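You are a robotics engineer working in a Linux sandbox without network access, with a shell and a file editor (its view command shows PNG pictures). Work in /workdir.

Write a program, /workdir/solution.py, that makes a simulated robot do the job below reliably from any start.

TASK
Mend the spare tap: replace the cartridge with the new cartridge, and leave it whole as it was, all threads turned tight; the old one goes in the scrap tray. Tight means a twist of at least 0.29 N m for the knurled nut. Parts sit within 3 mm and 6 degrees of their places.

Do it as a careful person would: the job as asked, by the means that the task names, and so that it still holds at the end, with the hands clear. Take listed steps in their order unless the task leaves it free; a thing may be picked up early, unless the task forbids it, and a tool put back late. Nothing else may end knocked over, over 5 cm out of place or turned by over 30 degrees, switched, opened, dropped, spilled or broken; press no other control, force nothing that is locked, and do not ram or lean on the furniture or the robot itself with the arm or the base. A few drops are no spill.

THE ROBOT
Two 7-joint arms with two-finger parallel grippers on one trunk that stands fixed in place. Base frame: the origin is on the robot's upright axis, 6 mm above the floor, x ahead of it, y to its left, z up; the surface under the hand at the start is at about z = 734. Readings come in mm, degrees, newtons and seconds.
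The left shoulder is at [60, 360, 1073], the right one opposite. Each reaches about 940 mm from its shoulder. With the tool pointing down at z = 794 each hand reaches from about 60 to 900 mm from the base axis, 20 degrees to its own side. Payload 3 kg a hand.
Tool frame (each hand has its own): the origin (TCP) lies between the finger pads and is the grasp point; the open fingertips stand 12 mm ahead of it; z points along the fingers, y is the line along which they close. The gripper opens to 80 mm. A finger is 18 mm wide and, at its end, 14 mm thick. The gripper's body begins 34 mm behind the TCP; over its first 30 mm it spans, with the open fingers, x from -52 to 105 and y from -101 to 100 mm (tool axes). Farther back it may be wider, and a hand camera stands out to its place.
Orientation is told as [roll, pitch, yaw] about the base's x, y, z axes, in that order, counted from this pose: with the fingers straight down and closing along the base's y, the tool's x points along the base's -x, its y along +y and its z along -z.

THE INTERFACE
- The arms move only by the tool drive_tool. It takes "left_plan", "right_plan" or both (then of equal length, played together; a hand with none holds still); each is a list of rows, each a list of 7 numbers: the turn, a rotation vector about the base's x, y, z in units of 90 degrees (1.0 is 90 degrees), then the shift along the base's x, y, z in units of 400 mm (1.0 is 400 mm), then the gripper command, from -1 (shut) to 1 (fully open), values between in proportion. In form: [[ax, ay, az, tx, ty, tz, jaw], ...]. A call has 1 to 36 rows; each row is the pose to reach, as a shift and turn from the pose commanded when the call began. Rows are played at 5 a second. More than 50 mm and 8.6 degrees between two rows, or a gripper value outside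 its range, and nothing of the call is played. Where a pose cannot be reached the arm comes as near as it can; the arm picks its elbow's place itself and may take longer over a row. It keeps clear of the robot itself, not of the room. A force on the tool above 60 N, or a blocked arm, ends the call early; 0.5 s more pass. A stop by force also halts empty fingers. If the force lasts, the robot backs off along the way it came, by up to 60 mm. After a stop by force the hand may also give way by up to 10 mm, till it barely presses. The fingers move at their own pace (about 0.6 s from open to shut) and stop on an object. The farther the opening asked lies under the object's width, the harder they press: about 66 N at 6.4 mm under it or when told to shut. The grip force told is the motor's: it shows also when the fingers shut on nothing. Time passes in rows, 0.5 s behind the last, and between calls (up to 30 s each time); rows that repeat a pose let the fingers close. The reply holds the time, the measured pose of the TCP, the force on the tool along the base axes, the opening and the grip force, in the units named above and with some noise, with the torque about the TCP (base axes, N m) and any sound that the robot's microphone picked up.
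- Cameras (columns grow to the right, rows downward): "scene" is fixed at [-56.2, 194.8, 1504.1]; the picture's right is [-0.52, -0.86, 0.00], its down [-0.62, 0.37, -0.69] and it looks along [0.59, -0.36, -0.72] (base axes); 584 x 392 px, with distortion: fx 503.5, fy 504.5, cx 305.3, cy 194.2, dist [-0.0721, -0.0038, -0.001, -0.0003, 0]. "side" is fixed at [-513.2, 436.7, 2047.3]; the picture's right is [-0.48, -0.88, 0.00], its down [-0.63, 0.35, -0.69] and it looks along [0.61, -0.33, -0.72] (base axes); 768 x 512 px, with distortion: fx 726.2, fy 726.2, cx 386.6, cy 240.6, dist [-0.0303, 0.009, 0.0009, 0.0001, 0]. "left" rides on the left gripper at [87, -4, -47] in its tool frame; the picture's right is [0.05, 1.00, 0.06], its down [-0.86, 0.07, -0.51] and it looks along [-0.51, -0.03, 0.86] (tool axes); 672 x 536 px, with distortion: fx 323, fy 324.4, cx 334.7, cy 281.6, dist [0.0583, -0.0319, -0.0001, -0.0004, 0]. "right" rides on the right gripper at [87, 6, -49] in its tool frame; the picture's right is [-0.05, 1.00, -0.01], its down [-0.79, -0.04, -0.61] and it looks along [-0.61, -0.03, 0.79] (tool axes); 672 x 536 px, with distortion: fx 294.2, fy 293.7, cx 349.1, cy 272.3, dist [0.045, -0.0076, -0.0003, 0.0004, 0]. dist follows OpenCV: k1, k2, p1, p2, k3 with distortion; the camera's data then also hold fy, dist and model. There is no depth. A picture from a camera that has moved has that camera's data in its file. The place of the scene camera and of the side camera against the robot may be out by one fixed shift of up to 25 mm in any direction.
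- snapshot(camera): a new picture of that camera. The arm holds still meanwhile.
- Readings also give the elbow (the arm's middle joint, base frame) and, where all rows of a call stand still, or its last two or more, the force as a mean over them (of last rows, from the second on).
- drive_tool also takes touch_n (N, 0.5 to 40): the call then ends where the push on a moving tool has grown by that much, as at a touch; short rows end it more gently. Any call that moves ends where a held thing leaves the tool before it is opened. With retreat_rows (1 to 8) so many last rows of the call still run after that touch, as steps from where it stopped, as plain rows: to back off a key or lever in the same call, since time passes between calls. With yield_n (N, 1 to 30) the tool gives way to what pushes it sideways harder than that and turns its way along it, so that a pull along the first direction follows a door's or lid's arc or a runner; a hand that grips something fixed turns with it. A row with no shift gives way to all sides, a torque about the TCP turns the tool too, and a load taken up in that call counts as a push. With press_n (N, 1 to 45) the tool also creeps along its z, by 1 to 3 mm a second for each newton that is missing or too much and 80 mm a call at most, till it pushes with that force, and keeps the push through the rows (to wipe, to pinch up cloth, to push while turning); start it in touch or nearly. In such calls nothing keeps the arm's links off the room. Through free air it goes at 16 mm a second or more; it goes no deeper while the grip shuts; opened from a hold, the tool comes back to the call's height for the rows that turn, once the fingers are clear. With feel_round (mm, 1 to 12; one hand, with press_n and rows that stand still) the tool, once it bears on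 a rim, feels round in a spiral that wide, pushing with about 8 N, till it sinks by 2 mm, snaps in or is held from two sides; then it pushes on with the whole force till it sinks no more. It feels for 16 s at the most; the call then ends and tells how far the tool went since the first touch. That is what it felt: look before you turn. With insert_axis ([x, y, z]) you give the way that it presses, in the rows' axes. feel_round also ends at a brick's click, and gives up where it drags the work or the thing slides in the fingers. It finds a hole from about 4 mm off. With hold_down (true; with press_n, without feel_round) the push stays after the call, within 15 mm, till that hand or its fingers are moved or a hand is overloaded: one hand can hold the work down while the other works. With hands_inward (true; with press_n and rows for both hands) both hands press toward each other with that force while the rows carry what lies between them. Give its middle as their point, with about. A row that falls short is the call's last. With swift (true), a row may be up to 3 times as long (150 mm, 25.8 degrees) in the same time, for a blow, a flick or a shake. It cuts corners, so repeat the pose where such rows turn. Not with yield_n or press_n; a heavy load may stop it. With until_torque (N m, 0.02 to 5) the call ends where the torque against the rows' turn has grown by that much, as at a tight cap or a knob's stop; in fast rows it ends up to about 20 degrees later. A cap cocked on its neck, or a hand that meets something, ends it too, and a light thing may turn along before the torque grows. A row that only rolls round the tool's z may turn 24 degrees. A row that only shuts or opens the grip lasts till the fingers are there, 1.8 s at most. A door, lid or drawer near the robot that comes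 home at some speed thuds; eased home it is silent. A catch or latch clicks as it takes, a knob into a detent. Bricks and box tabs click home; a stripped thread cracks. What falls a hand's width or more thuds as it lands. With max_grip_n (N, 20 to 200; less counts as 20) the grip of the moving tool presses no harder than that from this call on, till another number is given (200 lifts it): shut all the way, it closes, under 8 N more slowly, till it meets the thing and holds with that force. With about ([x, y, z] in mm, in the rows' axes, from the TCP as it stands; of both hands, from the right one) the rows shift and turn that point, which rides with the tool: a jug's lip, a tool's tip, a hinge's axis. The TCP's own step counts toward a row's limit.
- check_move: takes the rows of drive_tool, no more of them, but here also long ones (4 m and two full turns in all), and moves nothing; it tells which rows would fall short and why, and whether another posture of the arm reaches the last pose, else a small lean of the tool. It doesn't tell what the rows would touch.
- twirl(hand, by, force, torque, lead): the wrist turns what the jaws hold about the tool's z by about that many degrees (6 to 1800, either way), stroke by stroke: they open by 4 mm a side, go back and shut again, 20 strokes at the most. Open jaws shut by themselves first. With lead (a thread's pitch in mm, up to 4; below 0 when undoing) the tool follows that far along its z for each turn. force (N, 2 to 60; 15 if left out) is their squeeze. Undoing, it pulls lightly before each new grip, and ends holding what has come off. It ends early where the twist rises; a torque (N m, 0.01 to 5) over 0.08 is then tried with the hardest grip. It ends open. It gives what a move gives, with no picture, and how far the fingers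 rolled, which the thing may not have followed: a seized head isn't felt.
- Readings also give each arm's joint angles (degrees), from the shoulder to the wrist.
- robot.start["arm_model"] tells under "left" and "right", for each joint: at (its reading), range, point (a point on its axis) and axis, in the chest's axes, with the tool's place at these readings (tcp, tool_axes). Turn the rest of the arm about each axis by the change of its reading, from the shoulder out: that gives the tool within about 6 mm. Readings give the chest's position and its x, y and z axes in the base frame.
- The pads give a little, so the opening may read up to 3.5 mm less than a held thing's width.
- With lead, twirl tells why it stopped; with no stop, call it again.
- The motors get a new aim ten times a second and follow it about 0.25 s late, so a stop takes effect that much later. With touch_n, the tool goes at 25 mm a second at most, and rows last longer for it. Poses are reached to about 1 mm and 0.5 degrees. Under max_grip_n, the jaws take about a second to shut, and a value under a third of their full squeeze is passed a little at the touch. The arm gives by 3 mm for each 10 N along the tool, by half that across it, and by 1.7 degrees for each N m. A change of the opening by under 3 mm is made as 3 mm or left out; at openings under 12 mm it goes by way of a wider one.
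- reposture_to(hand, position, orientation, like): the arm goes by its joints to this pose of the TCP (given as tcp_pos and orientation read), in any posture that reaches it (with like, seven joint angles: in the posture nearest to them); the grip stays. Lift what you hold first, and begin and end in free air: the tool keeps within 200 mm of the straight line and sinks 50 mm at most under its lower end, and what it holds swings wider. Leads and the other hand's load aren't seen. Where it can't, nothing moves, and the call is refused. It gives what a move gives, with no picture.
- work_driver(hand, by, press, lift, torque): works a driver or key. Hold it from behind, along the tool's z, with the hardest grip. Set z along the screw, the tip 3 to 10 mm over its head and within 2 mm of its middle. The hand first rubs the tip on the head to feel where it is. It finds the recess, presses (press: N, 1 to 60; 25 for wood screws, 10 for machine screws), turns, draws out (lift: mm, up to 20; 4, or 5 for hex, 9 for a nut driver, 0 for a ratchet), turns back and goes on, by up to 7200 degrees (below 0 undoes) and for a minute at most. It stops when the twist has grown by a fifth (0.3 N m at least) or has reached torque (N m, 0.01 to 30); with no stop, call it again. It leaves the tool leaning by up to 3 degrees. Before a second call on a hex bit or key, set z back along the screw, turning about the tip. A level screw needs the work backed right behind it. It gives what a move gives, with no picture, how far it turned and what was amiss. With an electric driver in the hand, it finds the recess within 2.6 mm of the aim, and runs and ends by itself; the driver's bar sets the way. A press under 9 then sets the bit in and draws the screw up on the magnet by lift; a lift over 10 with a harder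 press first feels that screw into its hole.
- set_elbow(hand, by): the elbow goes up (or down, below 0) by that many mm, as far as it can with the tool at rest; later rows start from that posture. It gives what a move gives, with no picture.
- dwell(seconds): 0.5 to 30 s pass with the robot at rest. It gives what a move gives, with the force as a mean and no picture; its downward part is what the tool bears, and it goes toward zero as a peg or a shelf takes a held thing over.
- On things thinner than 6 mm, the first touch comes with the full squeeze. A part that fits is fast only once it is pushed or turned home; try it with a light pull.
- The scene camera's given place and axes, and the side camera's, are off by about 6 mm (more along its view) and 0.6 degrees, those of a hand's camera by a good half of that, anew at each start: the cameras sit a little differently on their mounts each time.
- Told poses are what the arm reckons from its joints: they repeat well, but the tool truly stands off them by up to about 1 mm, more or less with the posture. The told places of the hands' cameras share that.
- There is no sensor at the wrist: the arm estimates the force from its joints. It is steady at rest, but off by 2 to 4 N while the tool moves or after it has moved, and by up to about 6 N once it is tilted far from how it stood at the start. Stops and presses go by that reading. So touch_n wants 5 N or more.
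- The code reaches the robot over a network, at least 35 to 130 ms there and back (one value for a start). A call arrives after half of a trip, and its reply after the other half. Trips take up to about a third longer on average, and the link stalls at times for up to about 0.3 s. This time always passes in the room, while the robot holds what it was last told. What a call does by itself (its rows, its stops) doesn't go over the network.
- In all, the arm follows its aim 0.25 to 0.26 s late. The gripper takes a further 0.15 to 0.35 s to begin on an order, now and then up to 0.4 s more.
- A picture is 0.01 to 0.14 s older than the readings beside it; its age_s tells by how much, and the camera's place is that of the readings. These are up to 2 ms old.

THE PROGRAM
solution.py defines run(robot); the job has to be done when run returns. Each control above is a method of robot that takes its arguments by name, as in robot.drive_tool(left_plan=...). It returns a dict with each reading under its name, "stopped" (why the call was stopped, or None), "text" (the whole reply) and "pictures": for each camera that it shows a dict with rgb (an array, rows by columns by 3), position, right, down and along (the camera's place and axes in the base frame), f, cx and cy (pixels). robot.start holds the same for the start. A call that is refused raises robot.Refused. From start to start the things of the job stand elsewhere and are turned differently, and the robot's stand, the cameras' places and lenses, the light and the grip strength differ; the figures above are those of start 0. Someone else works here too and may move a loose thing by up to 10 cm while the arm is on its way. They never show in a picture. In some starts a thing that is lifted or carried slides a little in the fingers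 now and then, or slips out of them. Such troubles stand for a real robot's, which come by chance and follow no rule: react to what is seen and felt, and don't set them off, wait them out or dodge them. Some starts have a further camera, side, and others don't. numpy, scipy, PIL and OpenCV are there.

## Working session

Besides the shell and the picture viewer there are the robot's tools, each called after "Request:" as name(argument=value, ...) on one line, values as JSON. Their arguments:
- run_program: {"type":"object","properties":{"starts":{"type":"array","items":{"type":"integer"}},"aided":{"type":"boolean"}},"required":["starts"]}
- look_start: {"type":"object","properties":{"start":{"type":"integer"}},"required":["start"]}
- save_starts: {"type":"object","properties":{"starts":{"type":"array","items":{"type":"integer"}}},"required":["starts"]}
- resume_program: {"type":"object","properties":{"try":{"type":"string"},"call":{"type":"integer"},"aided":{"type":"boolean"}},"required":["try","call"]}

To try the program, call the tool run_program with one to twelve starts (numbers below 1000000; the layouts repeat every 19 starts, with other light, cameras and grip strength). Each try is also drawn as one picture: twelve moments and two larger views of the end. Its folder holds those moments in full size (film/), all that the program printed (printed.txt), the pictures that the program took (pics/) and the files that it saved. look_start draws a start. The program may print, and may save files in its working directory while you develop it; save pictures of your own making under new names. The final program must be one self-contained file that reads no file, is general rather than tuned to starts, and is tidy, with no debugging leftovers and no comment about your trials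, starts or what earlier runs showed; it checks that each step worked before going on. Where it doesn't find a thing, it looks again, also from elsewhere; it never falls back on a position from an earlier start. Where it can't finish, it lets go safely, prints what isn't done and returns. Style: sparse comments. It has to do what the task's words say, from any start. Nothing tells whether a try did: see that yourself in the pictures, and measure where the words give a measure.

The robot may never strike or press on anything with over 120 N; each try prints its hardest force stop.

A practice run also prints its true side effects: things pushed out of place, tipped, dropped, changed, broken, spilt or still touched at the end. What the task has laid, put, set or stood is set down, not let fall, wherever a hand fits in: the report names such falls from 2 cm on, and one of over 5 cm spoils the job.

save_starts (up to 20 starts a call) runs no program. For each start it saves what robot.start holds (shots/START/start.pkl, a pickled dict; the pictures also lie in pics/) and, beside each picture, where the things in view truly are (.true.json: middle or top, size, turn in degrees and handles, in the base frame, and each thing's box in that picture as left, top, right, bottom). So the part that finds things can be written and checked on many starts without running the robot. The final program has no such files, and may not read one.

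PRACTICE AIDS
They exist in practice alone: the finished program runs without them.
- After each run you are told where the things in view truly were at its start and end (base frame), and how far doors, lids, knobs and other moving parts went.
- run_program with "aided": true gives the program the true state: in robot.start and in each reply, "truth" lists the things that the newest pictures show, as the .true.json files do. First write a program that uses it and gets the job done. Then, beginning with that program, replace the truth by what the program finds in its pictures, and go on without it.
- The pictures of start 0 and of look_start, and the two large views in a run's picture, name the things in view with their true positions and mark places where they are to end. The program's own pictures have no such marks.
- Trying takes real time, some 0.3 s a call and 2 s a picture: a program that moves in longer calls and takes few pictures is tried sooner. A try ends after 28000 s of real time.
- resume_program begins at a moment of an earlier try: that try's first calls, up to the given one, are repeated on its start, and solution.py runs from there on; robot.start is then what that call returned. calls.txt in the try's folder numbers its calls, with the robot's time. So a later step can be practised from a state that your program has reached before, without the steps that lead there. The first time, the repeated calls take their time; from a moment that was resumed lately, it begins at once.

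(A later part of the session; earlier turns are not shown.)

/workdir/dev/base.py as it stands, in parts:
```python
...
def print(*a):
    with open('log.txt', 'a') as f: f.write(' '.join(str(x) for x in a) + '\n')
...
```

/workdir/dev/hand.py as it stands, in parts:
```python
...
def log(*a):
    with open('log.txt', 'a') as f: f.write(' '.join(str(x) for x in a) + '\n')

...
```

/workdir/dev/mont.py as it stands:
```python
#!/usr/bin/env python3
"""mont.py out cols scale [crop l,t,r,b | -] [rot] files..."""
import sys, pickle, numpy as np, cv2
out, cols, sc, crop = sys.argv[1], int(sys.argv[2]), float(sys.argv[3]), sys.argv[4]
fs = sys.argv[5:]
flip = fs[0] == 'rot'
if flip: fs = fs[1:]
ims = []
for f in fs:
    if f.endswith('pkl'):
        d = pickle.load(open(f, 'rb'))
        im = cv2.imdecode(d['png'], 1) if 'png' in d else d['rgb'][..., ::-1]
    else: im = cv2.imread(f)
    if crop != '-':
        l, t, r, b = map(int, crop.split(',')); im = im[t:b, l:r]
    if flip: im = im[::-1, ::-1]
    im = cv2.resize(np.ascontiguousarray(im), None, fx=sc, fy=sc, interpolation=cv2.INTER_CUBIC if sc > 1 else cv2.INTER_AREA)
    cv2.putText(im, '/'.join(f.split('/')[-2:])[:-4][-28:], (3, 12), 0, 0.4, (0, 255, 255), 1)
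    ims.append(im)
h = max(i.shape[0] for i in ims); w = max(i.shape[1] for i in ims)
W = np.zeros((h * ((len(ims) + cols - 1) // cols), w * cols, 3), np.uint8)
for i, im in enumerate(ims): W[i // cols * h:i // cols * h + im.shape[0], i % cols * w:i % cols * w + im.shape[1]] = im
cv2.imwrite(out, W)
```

View /workdir/my/m1.png

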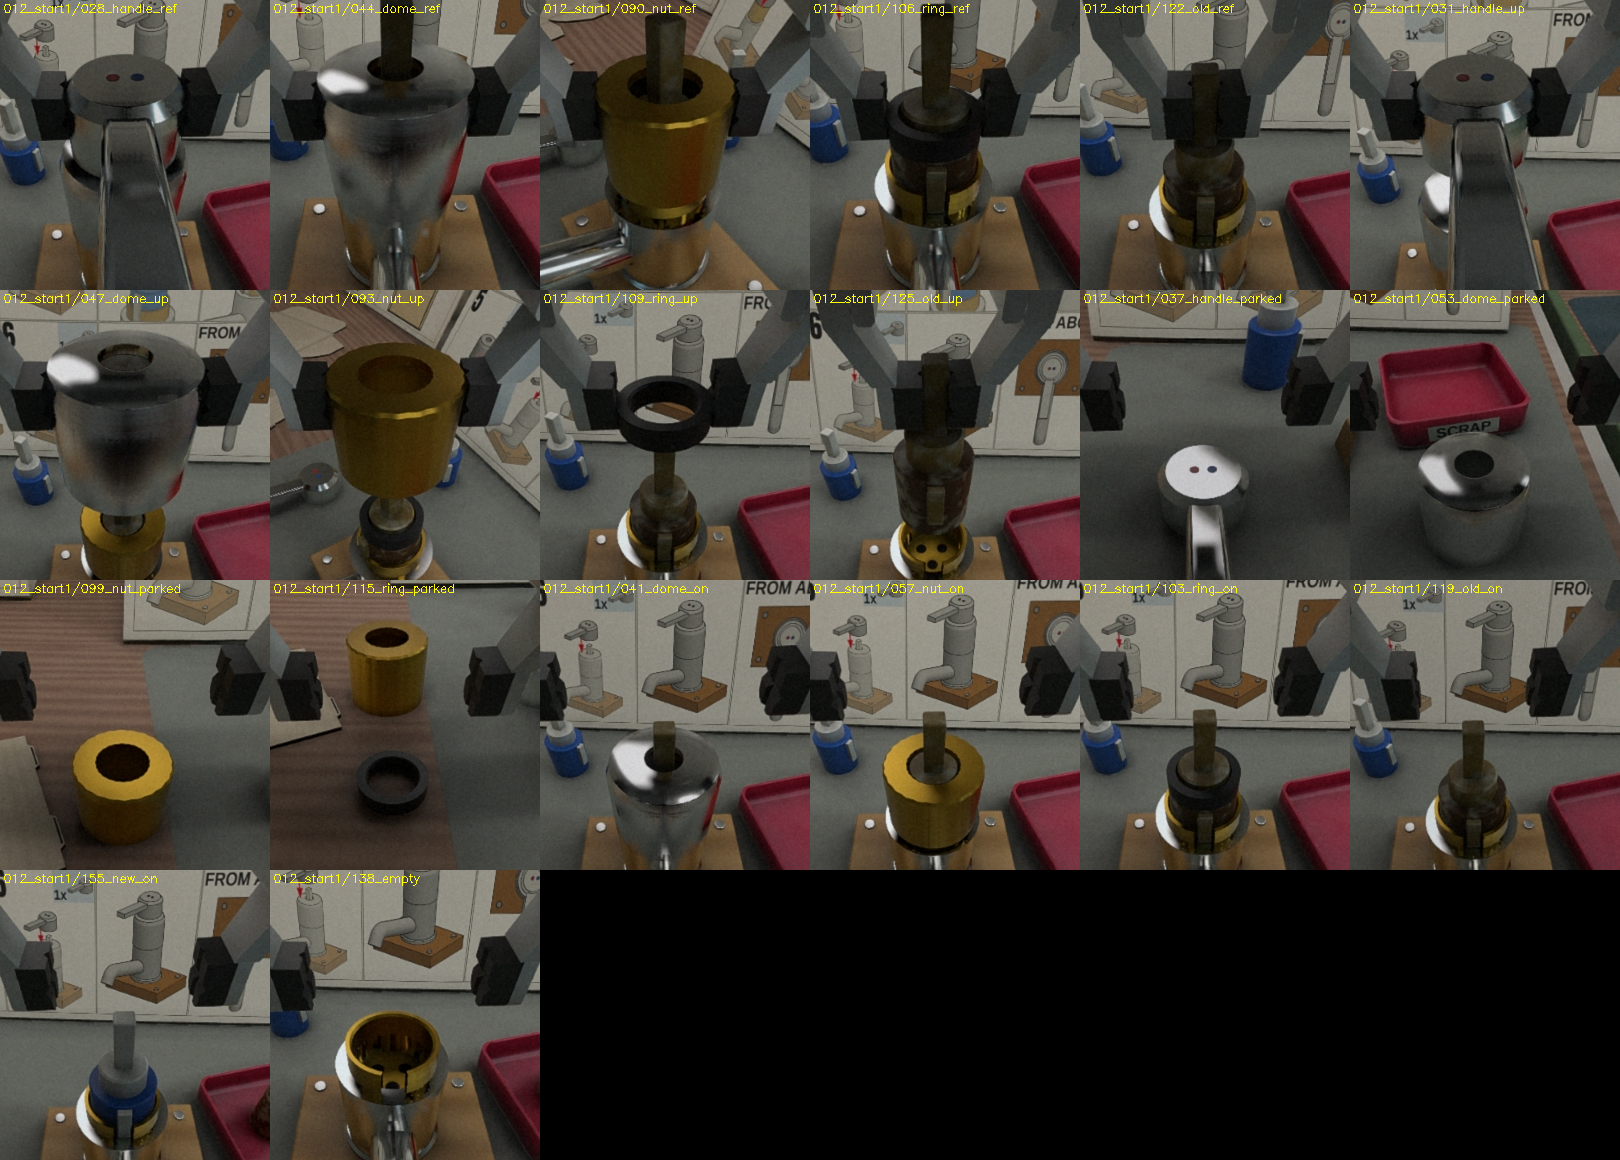

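View /workdir/my/m2.png

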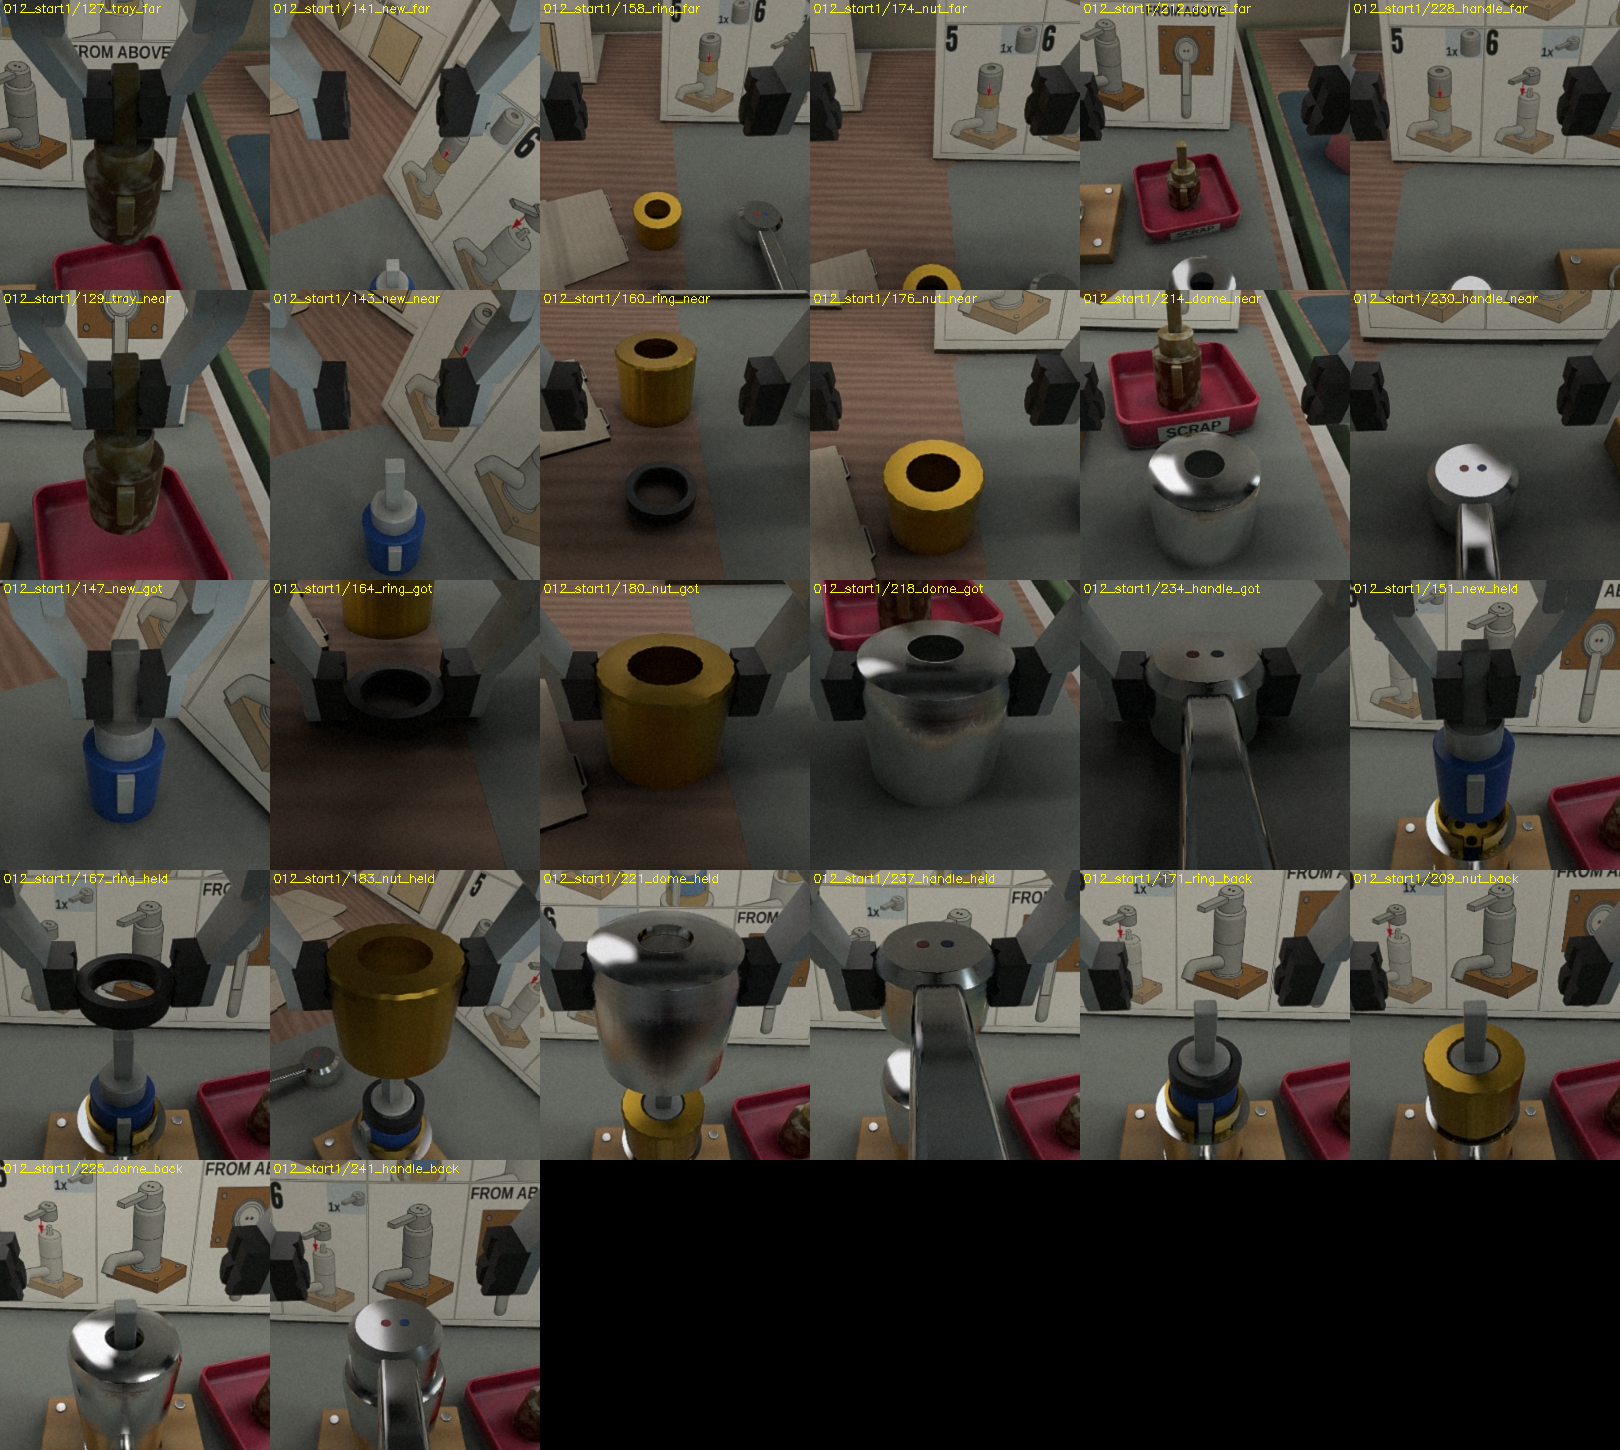

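```bash
cd /workdir && python3 dev/mont.py my/m1.png 3 0.8 0,150,672,536 rot runs/012_start*/*7_survey.pkl runs/011_start3/*7_survey.pkl; ls runs/012_start*/*survey.pkl | head -50
```

```text
runs/012_start1/005_survey.pkl
runs/012_start1/007_survey.pkl
runs/012_start1/009_survey.pkl
runs/012_start10/005_survey.pkl
runs/012_start10/007_survey.pkl
runs/012_start10/009_survey.pkl
runs/012_start11/005_survey.pkl
runs/012_start11/007_survey.pkl
runs/012_start11/009_survey.pkl
runs/012_start12/005_survey.pkl
runs/012_start12/007_survey.pkl
runs/012_start12/009_survey.pkl
runs/012_start13/005_survey.pkl
runs/012_start13/007_survey.pkl
runs/012_start13/009_survey.pkl
runs/012_start2/005_survey.pkl
runs/012_start2/007_survey.pkl
runs/012_start2/009_survey.pkl
runs/012_start4/005_survey.pkl
runs/012_start4/007_survey.pkl
runs/012_start4/009_survey.pkl
runs/012_start5/005_survey.pkl
runs/012_start5/007_survey.pkl
runs/012_start5/009_survey.pkl
runs/012_start6/005_survey.pkl
runs/012_start6/007_survey.pkl
runs/012_start6/009_survey.pkl
runs/012_start7/005_survey.pkl
runs/012_start7/007_survey.pkl
runs/012_start7/009_survey.pkl
runs/012_start8/005_survey.pkl
runs/012_start8/007_survey.pkl
runs/012_start8/009_survey.pkl
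runs/012_start9/005_survey.pkl
runs/012_start9/007_survey.pkl
runs/012_start9/009_survey.pkl
```

View /workdir/my/m1.png

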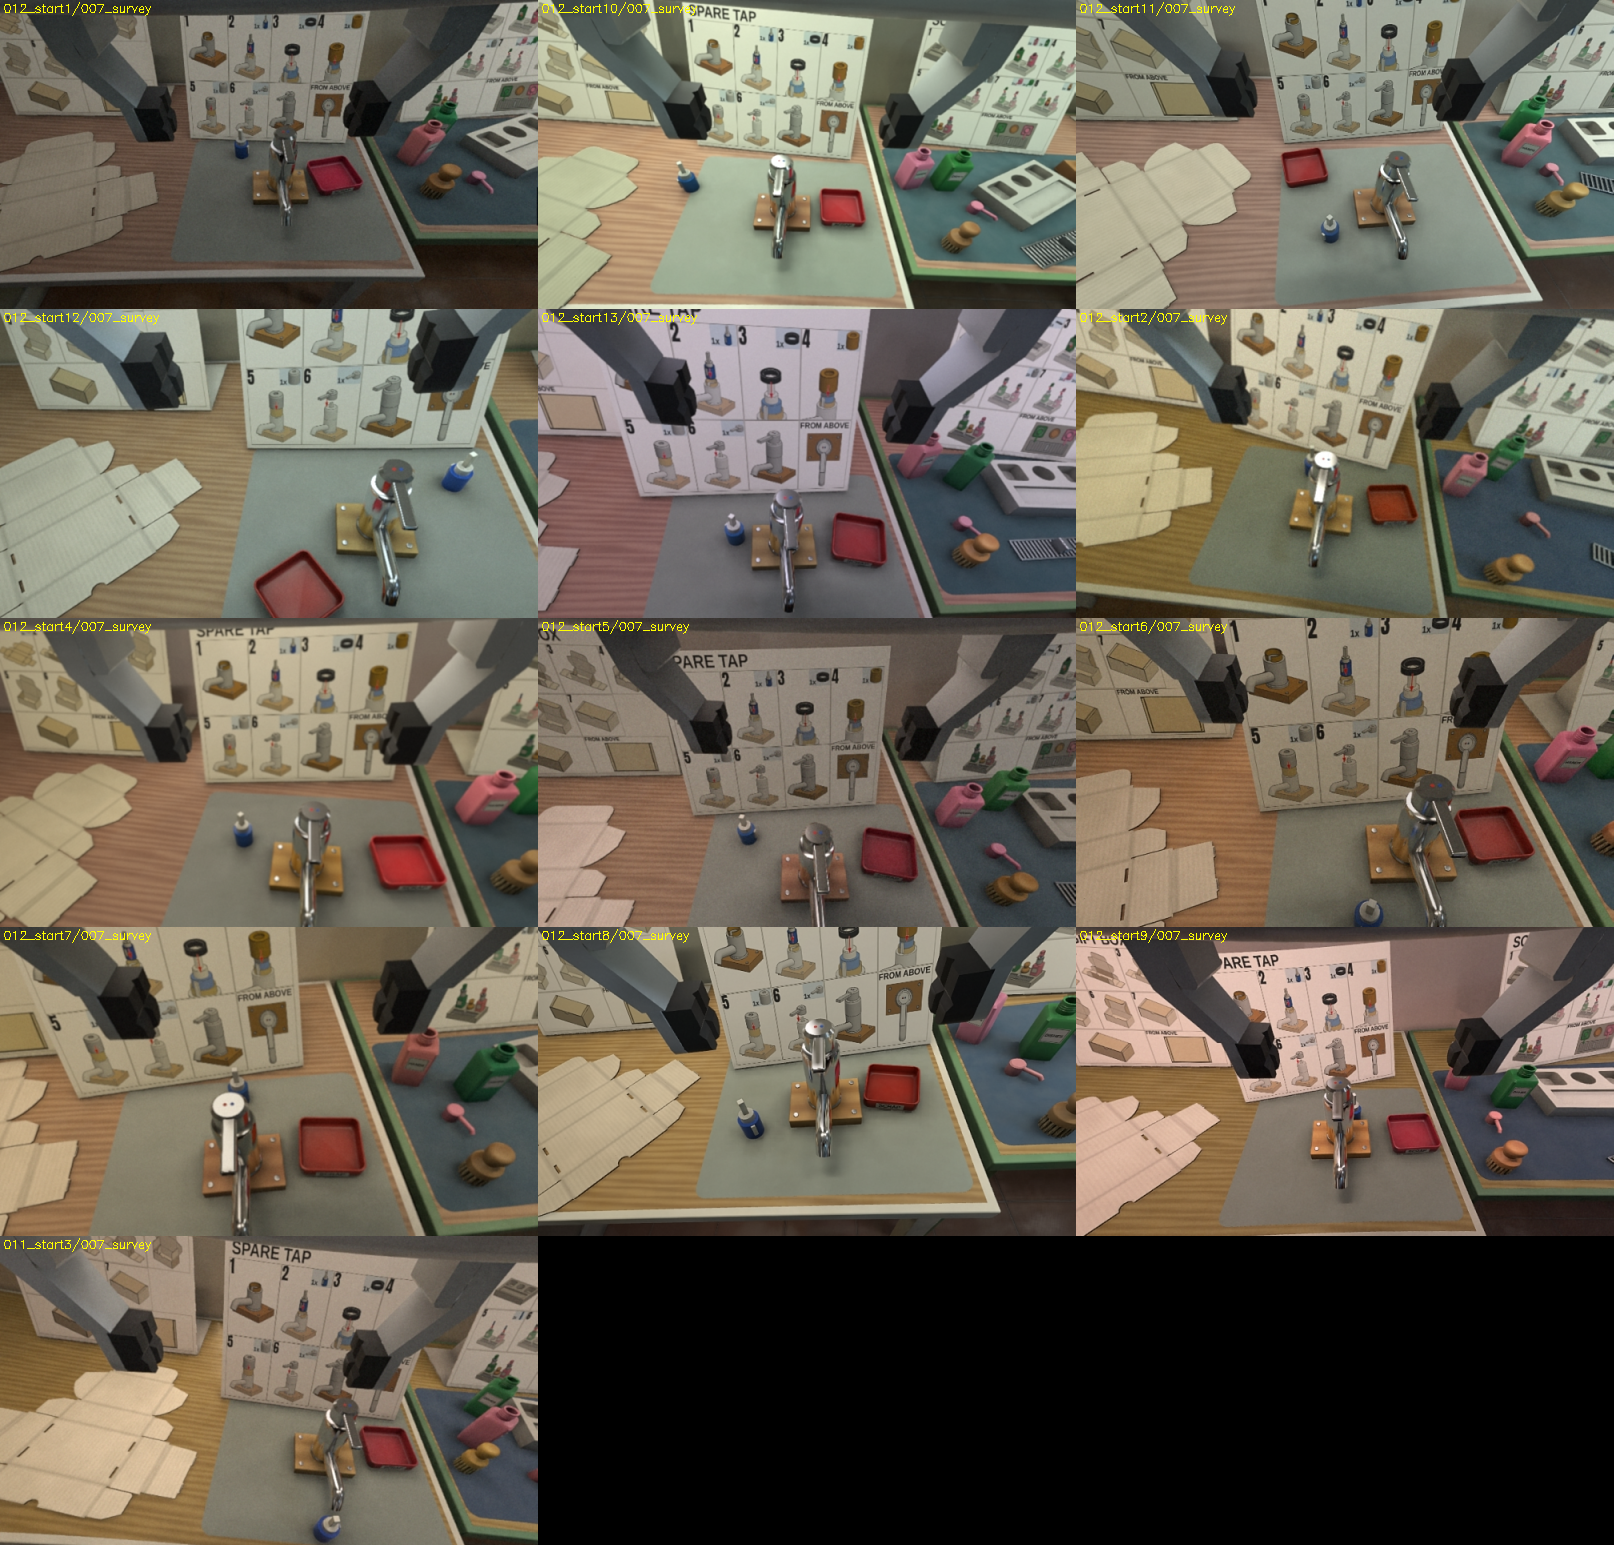

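```bash
cd /workdir && python3 - <<'EOF'
import pickle, numpy as np, glob, json
d=pickle.load(open('runs/012_start1/012_cal.pkl','rb'))
for k,v in d.items():
    if k not in('png','truth'): print(k,v)
print(d['truth'])
for f in sorted(glob.glob('runs/012_start*/012_cal.pkl')):
    d=pickle.load(open(f,'rb'))
    from scipy.spatial.transform import Rotation as R
    T=R.from_euler('xyz',d['ori'],degrees=True).as_matrix()@np.diag([-1,1,-1])
    import cv2
    print(f[5:17],cv2.imdecode(d['png'],1).shape,d['f'],np.round(T.T@(np.array(d['position'])-d['tcp']),1),np.round(T.T@d['along'],2),d['dist'])
EOF
sed -n 1,30p runs/012_start1/log.txt | cut -c1-220; python3 -c "import torch" 2>&1 | tail -1; pip list 2>/dev/null | head -40
```

```text
position [ 509.2    6.5 1032.4]
right [0.0526 0.9986 0.0032]
down [ 0.7929 -0.0438  0.6079]
along [ 0.6072 -0.0295 -0.7941]
f 291.2
cx 354.8
cy 277.5
fy 291.0
dist [ 0.0543 -0.0092 -0.      0.0006  0.    ]
model radial
age_s 0.024
tcp [601.    1.3 982.6]
ori [-0.2  0.1 -1.2]
opening 80.1
call 12
side left
{'new cartridge': {'name': 'new cartridge', 'centre': [724.0, 85.0, 770.0], 'size': [34.0, 37.0, 76.0], 'yaw': -28.0, 'tilt': 0, 'foot_top_z': [732.0, 808.0]}, 'cover dome': {'name': 'cover dome', 'centre': [601.0, 1.0, 835.0], 'size': [52.0, 52.0, 48.0], 'yaw': -91.0, 'tilt': 0, 'foot_top_z': [811.0, 859.0]}, 'mixer handle': {'name': 'mixer handle', 'centre': [568.0, 1.0, 876.0], 'size': [41.0, 107.0, 33.0], 'yaw': -91.0, 'tilt': 0, 'foot_top_z': [860.0, 893.0]}, 'scrap': {'name': 'scrap', 'top': [630.0, -127.0, 735.0], 'size': [93.0, 93.0], 'yaw': -79.0}, 'spare tap leaflet': {'name': 'spare tap leaflet', 'centre': [871.0, 9.0, 864.0], 'size': [420.0, 193.0, 265.0], 'yaw': -95.0, 'tilt': 0, 'foot_top_z': [731.0, 997.0]}, 'scrap tray': {'name':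 'scrap tray', 'centre': [630.0, -127.0, 743.0], 'size': [99.0, 99.0, 23.0], 'yaw': -79.0, 'tilt': 0, 'foot_top_z': [732.0, 755.0]}, 'scale': 1.0}
012_start1/0 (536, 672, 3) 291.2 [ 92.    3.1 -49.7] [-0.61 -0.01  0.79] [ 0.0543 -0.0092 -0.      0.0006  0.    ]
012_start10/ (536, 672, 3) 278.9 [ 93.1   0.7 -51.5] [-0.61 -0.05  0.79] [ 0.0582 -0.018  -0.0006 -0.0003  0.    ]
012_start11/ (536, 672, 3) 276.6 [ 94.1   2.2 -53.6] [-0.51 -0.05  0.86] [ 0.0626  0.0015 -0.0001 -0.0011  0.    ]
012_start12/ (536, 672, 3) 344.0 [ 89.6  -3.4 -50.4] [-0.55  0.06  0.83] [ 0.0636 -0.0223 -0.0003 -0.0003  0.    ]
012_start13/ (536, 672, 3) 305.6 [ 91.9  -0.2 -50.3] [-0.53 -0.04  0.84] [ 0.039 -0.011 -0.002  0.002  0.   ]
012_start2/0 (536, 672, 3) 277.8 [ 91.7   0.6 -53.3] [-0.53 -0.03  0.85] [ 0.0639 -0.0157  0.0009 -0.0018  0.    ]
012_start4/0 (536, 672, 3) 329.5 [ 91.   -5.8 -50.8] [-0.63  0.07  0.78] [ 0.0173  0.0019 -0.0009 -0.0003  0.    ]
012_start5/0 (536, 672, 3) 280.6 [ 91.5  -0.4 -53.6] [-0.59  0.03  0.81] [ 0.0029  0.0072 -0.0017 -0.0004  0.    ]
012_start6/0 (536, 672, 3) 342.0 [ 91.7  -4.  -51.4] [-0.55  0.02  0.83] [ 0.0229 -0.0092  0.0008 -0.0013  0.    ]
012_start7/0 (536, 672, 3) 344.0 [ 87.2  -1.8 -52.7] [-0.54  0.01  0.84] [ 0.0449 -0.028   0.0002 -0.0012  0.    ]
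012_start8/0 (536, 672, 3) 327.0 [ 91.9  -1.8 -53.1] [-0.54  0.07  0.84] [ 0.0271 -0.0005  0.0019 -0.0005  0.    ]
012_start9/0 (536, 672, 3) 268.6 [ 83.2   5.5 -47.8] [-0.63  0.02  0.78] [ 0.0773 -0.0091  0.0005  0.      0.    ]
1 r  t=1.3 p=[555.7, -270.6, 1130.0] e=[0.0, 0.0, 0.0] o=[0.0, 0.0, 0.1] F=[0.3, -0.1, -0.5] Tz=0.0 w=80.1 g=0
2 r  t=3.6 p=[329.3, -540.4, 1149.6] e=[-0.7, -0.4, -0.4] o=[0.2, -0.2, 0.1] F=[1.8, 1.4, -0.2] Tz=-0.06 w=80.1 g=0
3 l  t=4.5 p=[593.5, 230.2, 1100.4] e=[-0.1, 0.0, 0.4] o=[0.0, 0.0, 0.0] F=[-0.4, 0.3, -0.6] Tz=-0.06 w=80.1 g=0
4 l  t=6.9 p=[340.3, 219.8, 1080.0] e=[0.3, -0.2, 0.0] o=[0.0, -0.1, 0.0] F=[-0.8, -0.4, -0.8] Tz=0.1 w=80.1 g=0
5 look survey
6 l  t=8.8 p=[339.6, 59.3, 1080.7] e=[-0.4, -0.7, 0.7] o=[0.0, -0.1, 0.0] F=[-0.6, 1.3, -0.1] Tz=0.14 w=80.1 g=0
7 look survey
8 l  t=10.6 p=[339.7, -100.4, 1080.4] e=[-0.3, -0.4, 0.4] o=[0.0, 0.0, 0.0] F=[-0.2, 0.3, -0.9] Tz=0.16 w=80.1 g=0 scrap tray:[630, -127, 743] y-79 t0
9 look survey
10 look scene
11 l  t=13.3 p=[601.0, 1.3, 982.6] e=[0.0, 0.3, -0.4] o=[-0.2, 0.1, -1.2] F=[0.3, 1.2, -0.9] Tz=0.06 w=80.1 g=0
12 look cal
13 l  t=15.3 p=[601.1, 0.6, 918.5] e=[0.1, -0.4, 0.5] o=[0.1, -0.1, 34.0] F=[-0.1, 0.8, 0.3] Tz=0.12 w=80.1 g=0
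14 look cal
15 l  t=18.7 p=[600.7, 0.8, 917.7] e=[-0.3, -0.2, -0.3] o=[0.2, -0.1, -55.9] F=[-1.3, 0.1, 0.0] Tz=0.0 w=80.1 g=0
16 look cal
17 l  t=22.1 p=[601.3, 0.5, 918.2] e=[0.3, -0.5, 0.2] o=[-0.1, -0.1, -146.1] F=[-0.2, 0.7, -1.7] Tz=0.06 w=80.1 g=0
18 look cal
19 l  t=24.5 p=[601.0, 0.7, 963.3] e=[0.0, -0.3, 0.3] o=[-0.1, -0.2, -91.1] F=[-0.9, 0.3, -1.6] Tz=-0.11 w=80.1 g=0
20 look cal
21 l  t=27.9 p=[601.6, 0.8, 914.9] e=[0.6, -0.2, -0.1] o=[0.0, 0.0, -0.9] F=[0.2, -0.1, -0.4] Tz=0.16 w=80.1 g=0
22 look cal
23 l  t=30.3 p=[601.6, 0.8, 914.9] e=[0.6, -0.2, -0.1] o=[0.0, 0.0, -1.0] F=[0.1, 0.2, -0.6] Tz=0.17 w=0.0 g=32
24 l touchtop t=33.3 p=[601.0, 0.6, 898.1] e=[0.0, -0.4, 1.1] o=[0.0, 0.0, -0.9] F=[-0.7, 0.8, 1.9] Tz=0.05 w=0.0 g=32
25 l  t=34.6 p=[600.9, 0.7, 918.1] e=[-0.1, -0.3, 0.1] o=[0.0, -0.1, -0.9] F=[-0.9, 0.2, -0.6] Tz=-0.01 w=60.2 g=0
26 l  t=35.5 p=[600.8, 1.0, 878.9] e=[-0.2, 0.0, -0.1] o=[0.0, 0.0, -0.9] F=[0.5, 0.2, -0.9] Tz=-0.13 w=60.2 g=0
27 l  t=37.3 p=[600.9, 0.7, 879.0] e=[-0.1, -0.3, 0.0] o=[0.0, 0.0, -0.9] F=[0.1, 0.4, -0.9] Tz=-0.14 w=40.0 g=62
28 look handle_ref
29 l pull t=39.9 p=[601.1, 0.8, 898.9] e=[0.1, -0.2, -0.1] o=[0.0, 0.0, -0.9] F=[0.0, 0.8, -1.7] Tz=-0.07 w=40.0 g=62 heard: pop mixer handle:[568, 2, 896] y-91 t0
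30 l lift t=41.0 p=[601.2, 0.5, 905.0] e=[0.2, -0.5, 0.0] o=[0.0, 0.0, -0.9] F=[-0.3, -0.4, -1.2] Tz=-0.07 w=40.0 g=62 mixer handle:[568, 1, 902] y-91 t0
ModuleNotFoundError: No module named 'torch'
```

```bash
cd /workdir && mkdir -p dev/t && cat > dev/v0.py <<'EOF'
import numpy as np, cv2, pickle, glob, re, itertools
from scipy.spatial.transform import Rotation as Rot
from scipy.optimize import least_squares

def unit(v):
    return v / np.maximum(np.linalg.norm(v, axis=-1, keepdims=True), 1e-9)

class View:
    def __init__(s, pic, mount):
        s.rgb, s.mount = pic['rgb'], mount
        s.told_eye = np.array(pic['position'], float)
        s.told_axes = Rot.from_matrix(np.column_stack([pic['right'], pic['down'], pic['along']])).as_matrix()
        s.K = np.array([[pic['f'], 0, pic['cx']], [0, pic.get('fy', pic['f']), pic['cy']], [0, 0, 1.0]])
        s.dist = np.array(pic.get('dist', np.zeros(5)), float)
    @property
    def eye(s): return s.told_eye + s.told_axes @ s.mount[:3]
    @property
    def axes(s): return s.told_axes @ cv2.Rodrigues(np.radians(s.mount[3:6]))[0]
    def project(s, pts):
        c = (np.asarray(pts, float) - s.eye) @ s.axes
        z = np.maximum(c[..., 2], 1e-3)
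        x, y = c[..., 0] / z, c[..., 1] / z
        k1, k2, p1, p2 = s.dist[:4]
        r2 = np.minimum(x * x + y * y, 2.5)
        g = 1 + k1 * r2 + k2 * r2 * r2
        u = x * g + 2 * p1 * x * y + p2 * (r2 + 2 * x * x)
        v = y * g + p1 * (r2 + 2 * y * y) + 2 * p2 * x * y
        return np.stack([u * s.K[0, 0] + s.K[0, 2], v * s.K[1, 1] + s.K[1, 2]], -1)
    def local(s, px):
        n = cv2.undistortPoints(np.asarray(px, float).reshape(-1, 1, 2), s.K, s.dist)[:, 0]
        return unit(np.column_stack([n, np.ones(len(n))]))
    def rays(s, px): return s.local(px) @ s.axes.T
    def on_plane(s, px, z):
        d = s.rays(px); return s.eye + d * ((z - s.eye[2]) / d[:, 2:])

def load(f, mount):
    d = pickle.load(open(f, 'rb')); d['rgb'] = np.ascontiguousarray(cv2.imdecode(d['png'], 1)[..., ::-1])
    v = View(d, mount); v.d = d; v.name = f
    return v

def stroke_axis(R):
    P = [eval(re.search(r'p=(\[[^]]*\])', l)[1]) for l in open(R + '/log.txt') if ' undo ' in l]
    return np.mean(P, 0)[:2]
EOF
cat > dev/t/ba.py <<'EOF'
import sys; sys.path.insert(0,'dev')
from v0 import *
import time
def feats(v):
    g = cv2.cvtColor(v.rgb, cv2.COLOR_RGB2GRAY)
    g = np.clip(g * (200.0 / np.percentile(g, 95)), 0, 255).astype(np.uint8)
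    k, d = cv2.SIFT_create(2500, contrastThreshold=0.02, enable_precise_upscale=True).detectAndCompute(g, None)
    v.px = np.array([p.pt for p in k]); v.des = d
def gaps(ea, a, eb, b):
    n = np.cross(a, b); s = np.maximum((n * n).sum(-1), 1e-9); base = eb - ea
    ta = (np.cross(base, b) * n).sum(-1) / s; tb = (np.cross(base, a) * n).sum(-1) / s
    return (base * n).sum(-1) / np.sqrt(s), ta, tb
for R in sorted(glob.glob('runs/012_start*')):
    t0=time.time()
    m = np.zeros(6)
    V = [load(f, m) for f in sorted(glob.glob(R + '/*_survey.pkl') + glob.glob(R + '/*_cal.pkl'))]
    for v in V: feats(v)
    M = []
    for a, b in itertools.combinations(V, 2):
        mm = [x for x, y in cv2.BFMatcher().knnMatch(a.des, b.des, k=2) if x.distance < 0.8 * y.distance]
        if not mm: continue
        pa, pb = a.px[[x.queryIdx for x in mm]], b.px[[x.trainIdx for x in mm]]
        g, ta, tb = gaps(a.eye, a.rays(pa), b.eye, b.rays(pb))
        ok = (np.minimum(ta, tb) > 60) & (np.maximum(ta, tb) < 900) & (abs(g) < 8 + 0.012 * ta) & (np.linalg.norm(pa - pb, axis=1) > 3)
        if ok.sum(): M.append((a, pa[ok], b, pb[ok]))
    K0 = V[0].K.copy()
    def res(x, sp=1):
        m[:] = x[:6]
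        if len(x) > 6:
            for v in V: v.K = K0 + np.array([[x[6], 0, x[7]], [0, x[6], x[8]], [0, 0, 0]])
        out = [x[:3] / 3 * .3, x[3:6] / 0.4 * .3]
        for a, pa, b, pb in M:
            g, ta, tb = gaps(a.eye, a.rays(pa), b.eye, b.rays(pb))
            out.append(g / np.hypot(ta, tb) * 300)
        return np.concatenate(out)
    r = least_squares(res, np.zeros(6), loss='soft_l1', f_scale=0.5)
    r = least_squares(res, r.x, loss='cauchy', f_scale=0.4)
    r2 = least_squares(res, np.r_[r.x, 0, 0, 0], loss='cauchy', f_scale=0.4)
    print(R[9:], len(r.fun), np.round(np.median(abs(res(np.zeros(9)))), 2), np.round(np.median(abs(r.fun)), 3), np.round(r.x, 2), np.round(np.median(abs(r2.fun)), 3), np.round(r2.x, 2), round(time.time()-t0))
    pickle.dump(r.x, open(R + '/mount_sift.pk', 'wb'))
EOF
python3 dev/t/ba.py
```

```text
start1 1888 0.61 0.283 [ 2.4  -3.33 -0.87 -0.05  0.25 -0.06] 0.277 [ 2.1  -4.5  -0.15 -0.05  0.13  0.01  0.49 -0.96 -0.23] 2
start10 2568 0.38 0.206 [-0.02 -0.17  2.19 -0.27 -0.26  0.19] 0.192 [-0.5  -0.32  1.81 -0.31 -0.35  0.25  0.52 -0.85 -0.01] 2
start11 1922 0.74 0.359 [ 3.46  2.98  0.37 -0.22 -0.06  0.03] 0.346 [ 3.45  2.72  0.41 -0.03 -0.08  0.05 -0.42 -0.14 -1.04] 2
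start12 2447 0.65 0.267 [ 2.25  1.92 -2.54 -0.17  0.34 -0.09] 0.258 [ 2.08  0.85 -2.55  0.13  0.23 -0.07  0.62 -0.79 -2.25] 2
start13 3091 0.46 0.238 [ 2.66 -1.29 -0.87 -0.31 -0.14 -0.05] 0.236 [ 2.43 -1.02 -1.53 -0.19 -0.19 -0.02 -0.18 -0.54 -0.73] 2
start2 2851 0.55 0.303 [ 1.86  1.66 -9.38 -0.09  0.08  0.08] 0.265 [ 1.88 -4.21 -1.18 -0.07 -0.09  0.19  0.96 -1.57 -0.59] 2
start4 2516 0.36 0.187 [ 4.05 -4.39 -0.21 -0.22  0.12 -0.25] 0.188 [ 3.79 -4.33 -0.03 -0.12  0.03 -0.22 -0.39 -0.75 -0.52] 2
start5 2727 0.37 0.274 [-0.04 -0.03 -3.39 -0.05 -0.04 -0.1 ] 0.27 [-0.11 -0.41 -3.69 -0.09 -0.07 -0.1   0.73 -0.22  0.1 ] 2
start6 2582 0.87 0.258 [ 4.35 -3.65 -0.72  0.02 -0.05  0.1 ] 0.256 [ 4.35 -4.2  -1.22  0.13 -0.14  0.13  0.87 -0.59 -1.1 ] 2
start7 3071 0.6 0.266 [-2.6  -2.43  0.48 -0.22 -0.1  -0.23] 0.26 [-3.13 -4.84  3.16 -0.2  -0.18 -0.2   0.89 -1.   -0.32] 2
start8 1792 1.0 0.28 [ 1.29  0.35  3.88 -0.31  0.38  0.4 ] 0.273 [ 0.71 -0.52  4.9  -0.32  0.22  0.48  0.34 -1.45 -0.05] 1
start9 1509 0.34 0.226 [ 2.910e+00  3.883e+01 -5.422e+01 -5.000e-02 -1.500e-01  1.200e-01] 0.22 [  2.93  44.27 -61.84  -0.07  -0.21   0.13   0.57  -0.46  -0.14] 1
```

```bash
cd /workdir && python3 - <<'EOF'
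import sys; sys.path.insert(0,'dev')
from v0 import *
rows=[]
for R in sorted(glob.glob('runs/012_start*')):
    m=np.zeros(6); ims=[]
    fs=sorted(glob.glob(R+'/*_survey.pkl')+glob.glob(R+'/*_cal.pkl')+glob.glob(R+'/*handle_ref.pkl')+glob.glob(R+'/*handle_parked.pkl'))[:11]
    for f in fs:
        v=load(f,m); t=v.d['truth']['mixer handle']; s=t['size'][1]/107
        a=np.radians(t['yaw']+90); p=np.r_[np.array(t['centre'][:2])+33*s*np.array([np.cos(a),np.sin(a)]),t['foot_top_z'][1]]
        c=v.project(p); r=25*v.K[0,0]/np.linalg.norm(p-v.eye)
        M=np.array([[r/64,0,c[0]-r],[0,r/64,c[1]-r]])
        ims.append(cv2.warpAffine(v.rgb[...,::-1],M,(128,128),flags=cv2.WARP_INVERSE_MAP|cv2.INTER_NEAREST)[::-1,::-1])
    while len(ims)<11: ims.append(np.zeros((128,128,3),np.uint8))
    rows.append(np.hstack(ims))
cv2.imwrite('my/m1.png',np.vstack(rows))
EOF
```

```text
(no output)
```

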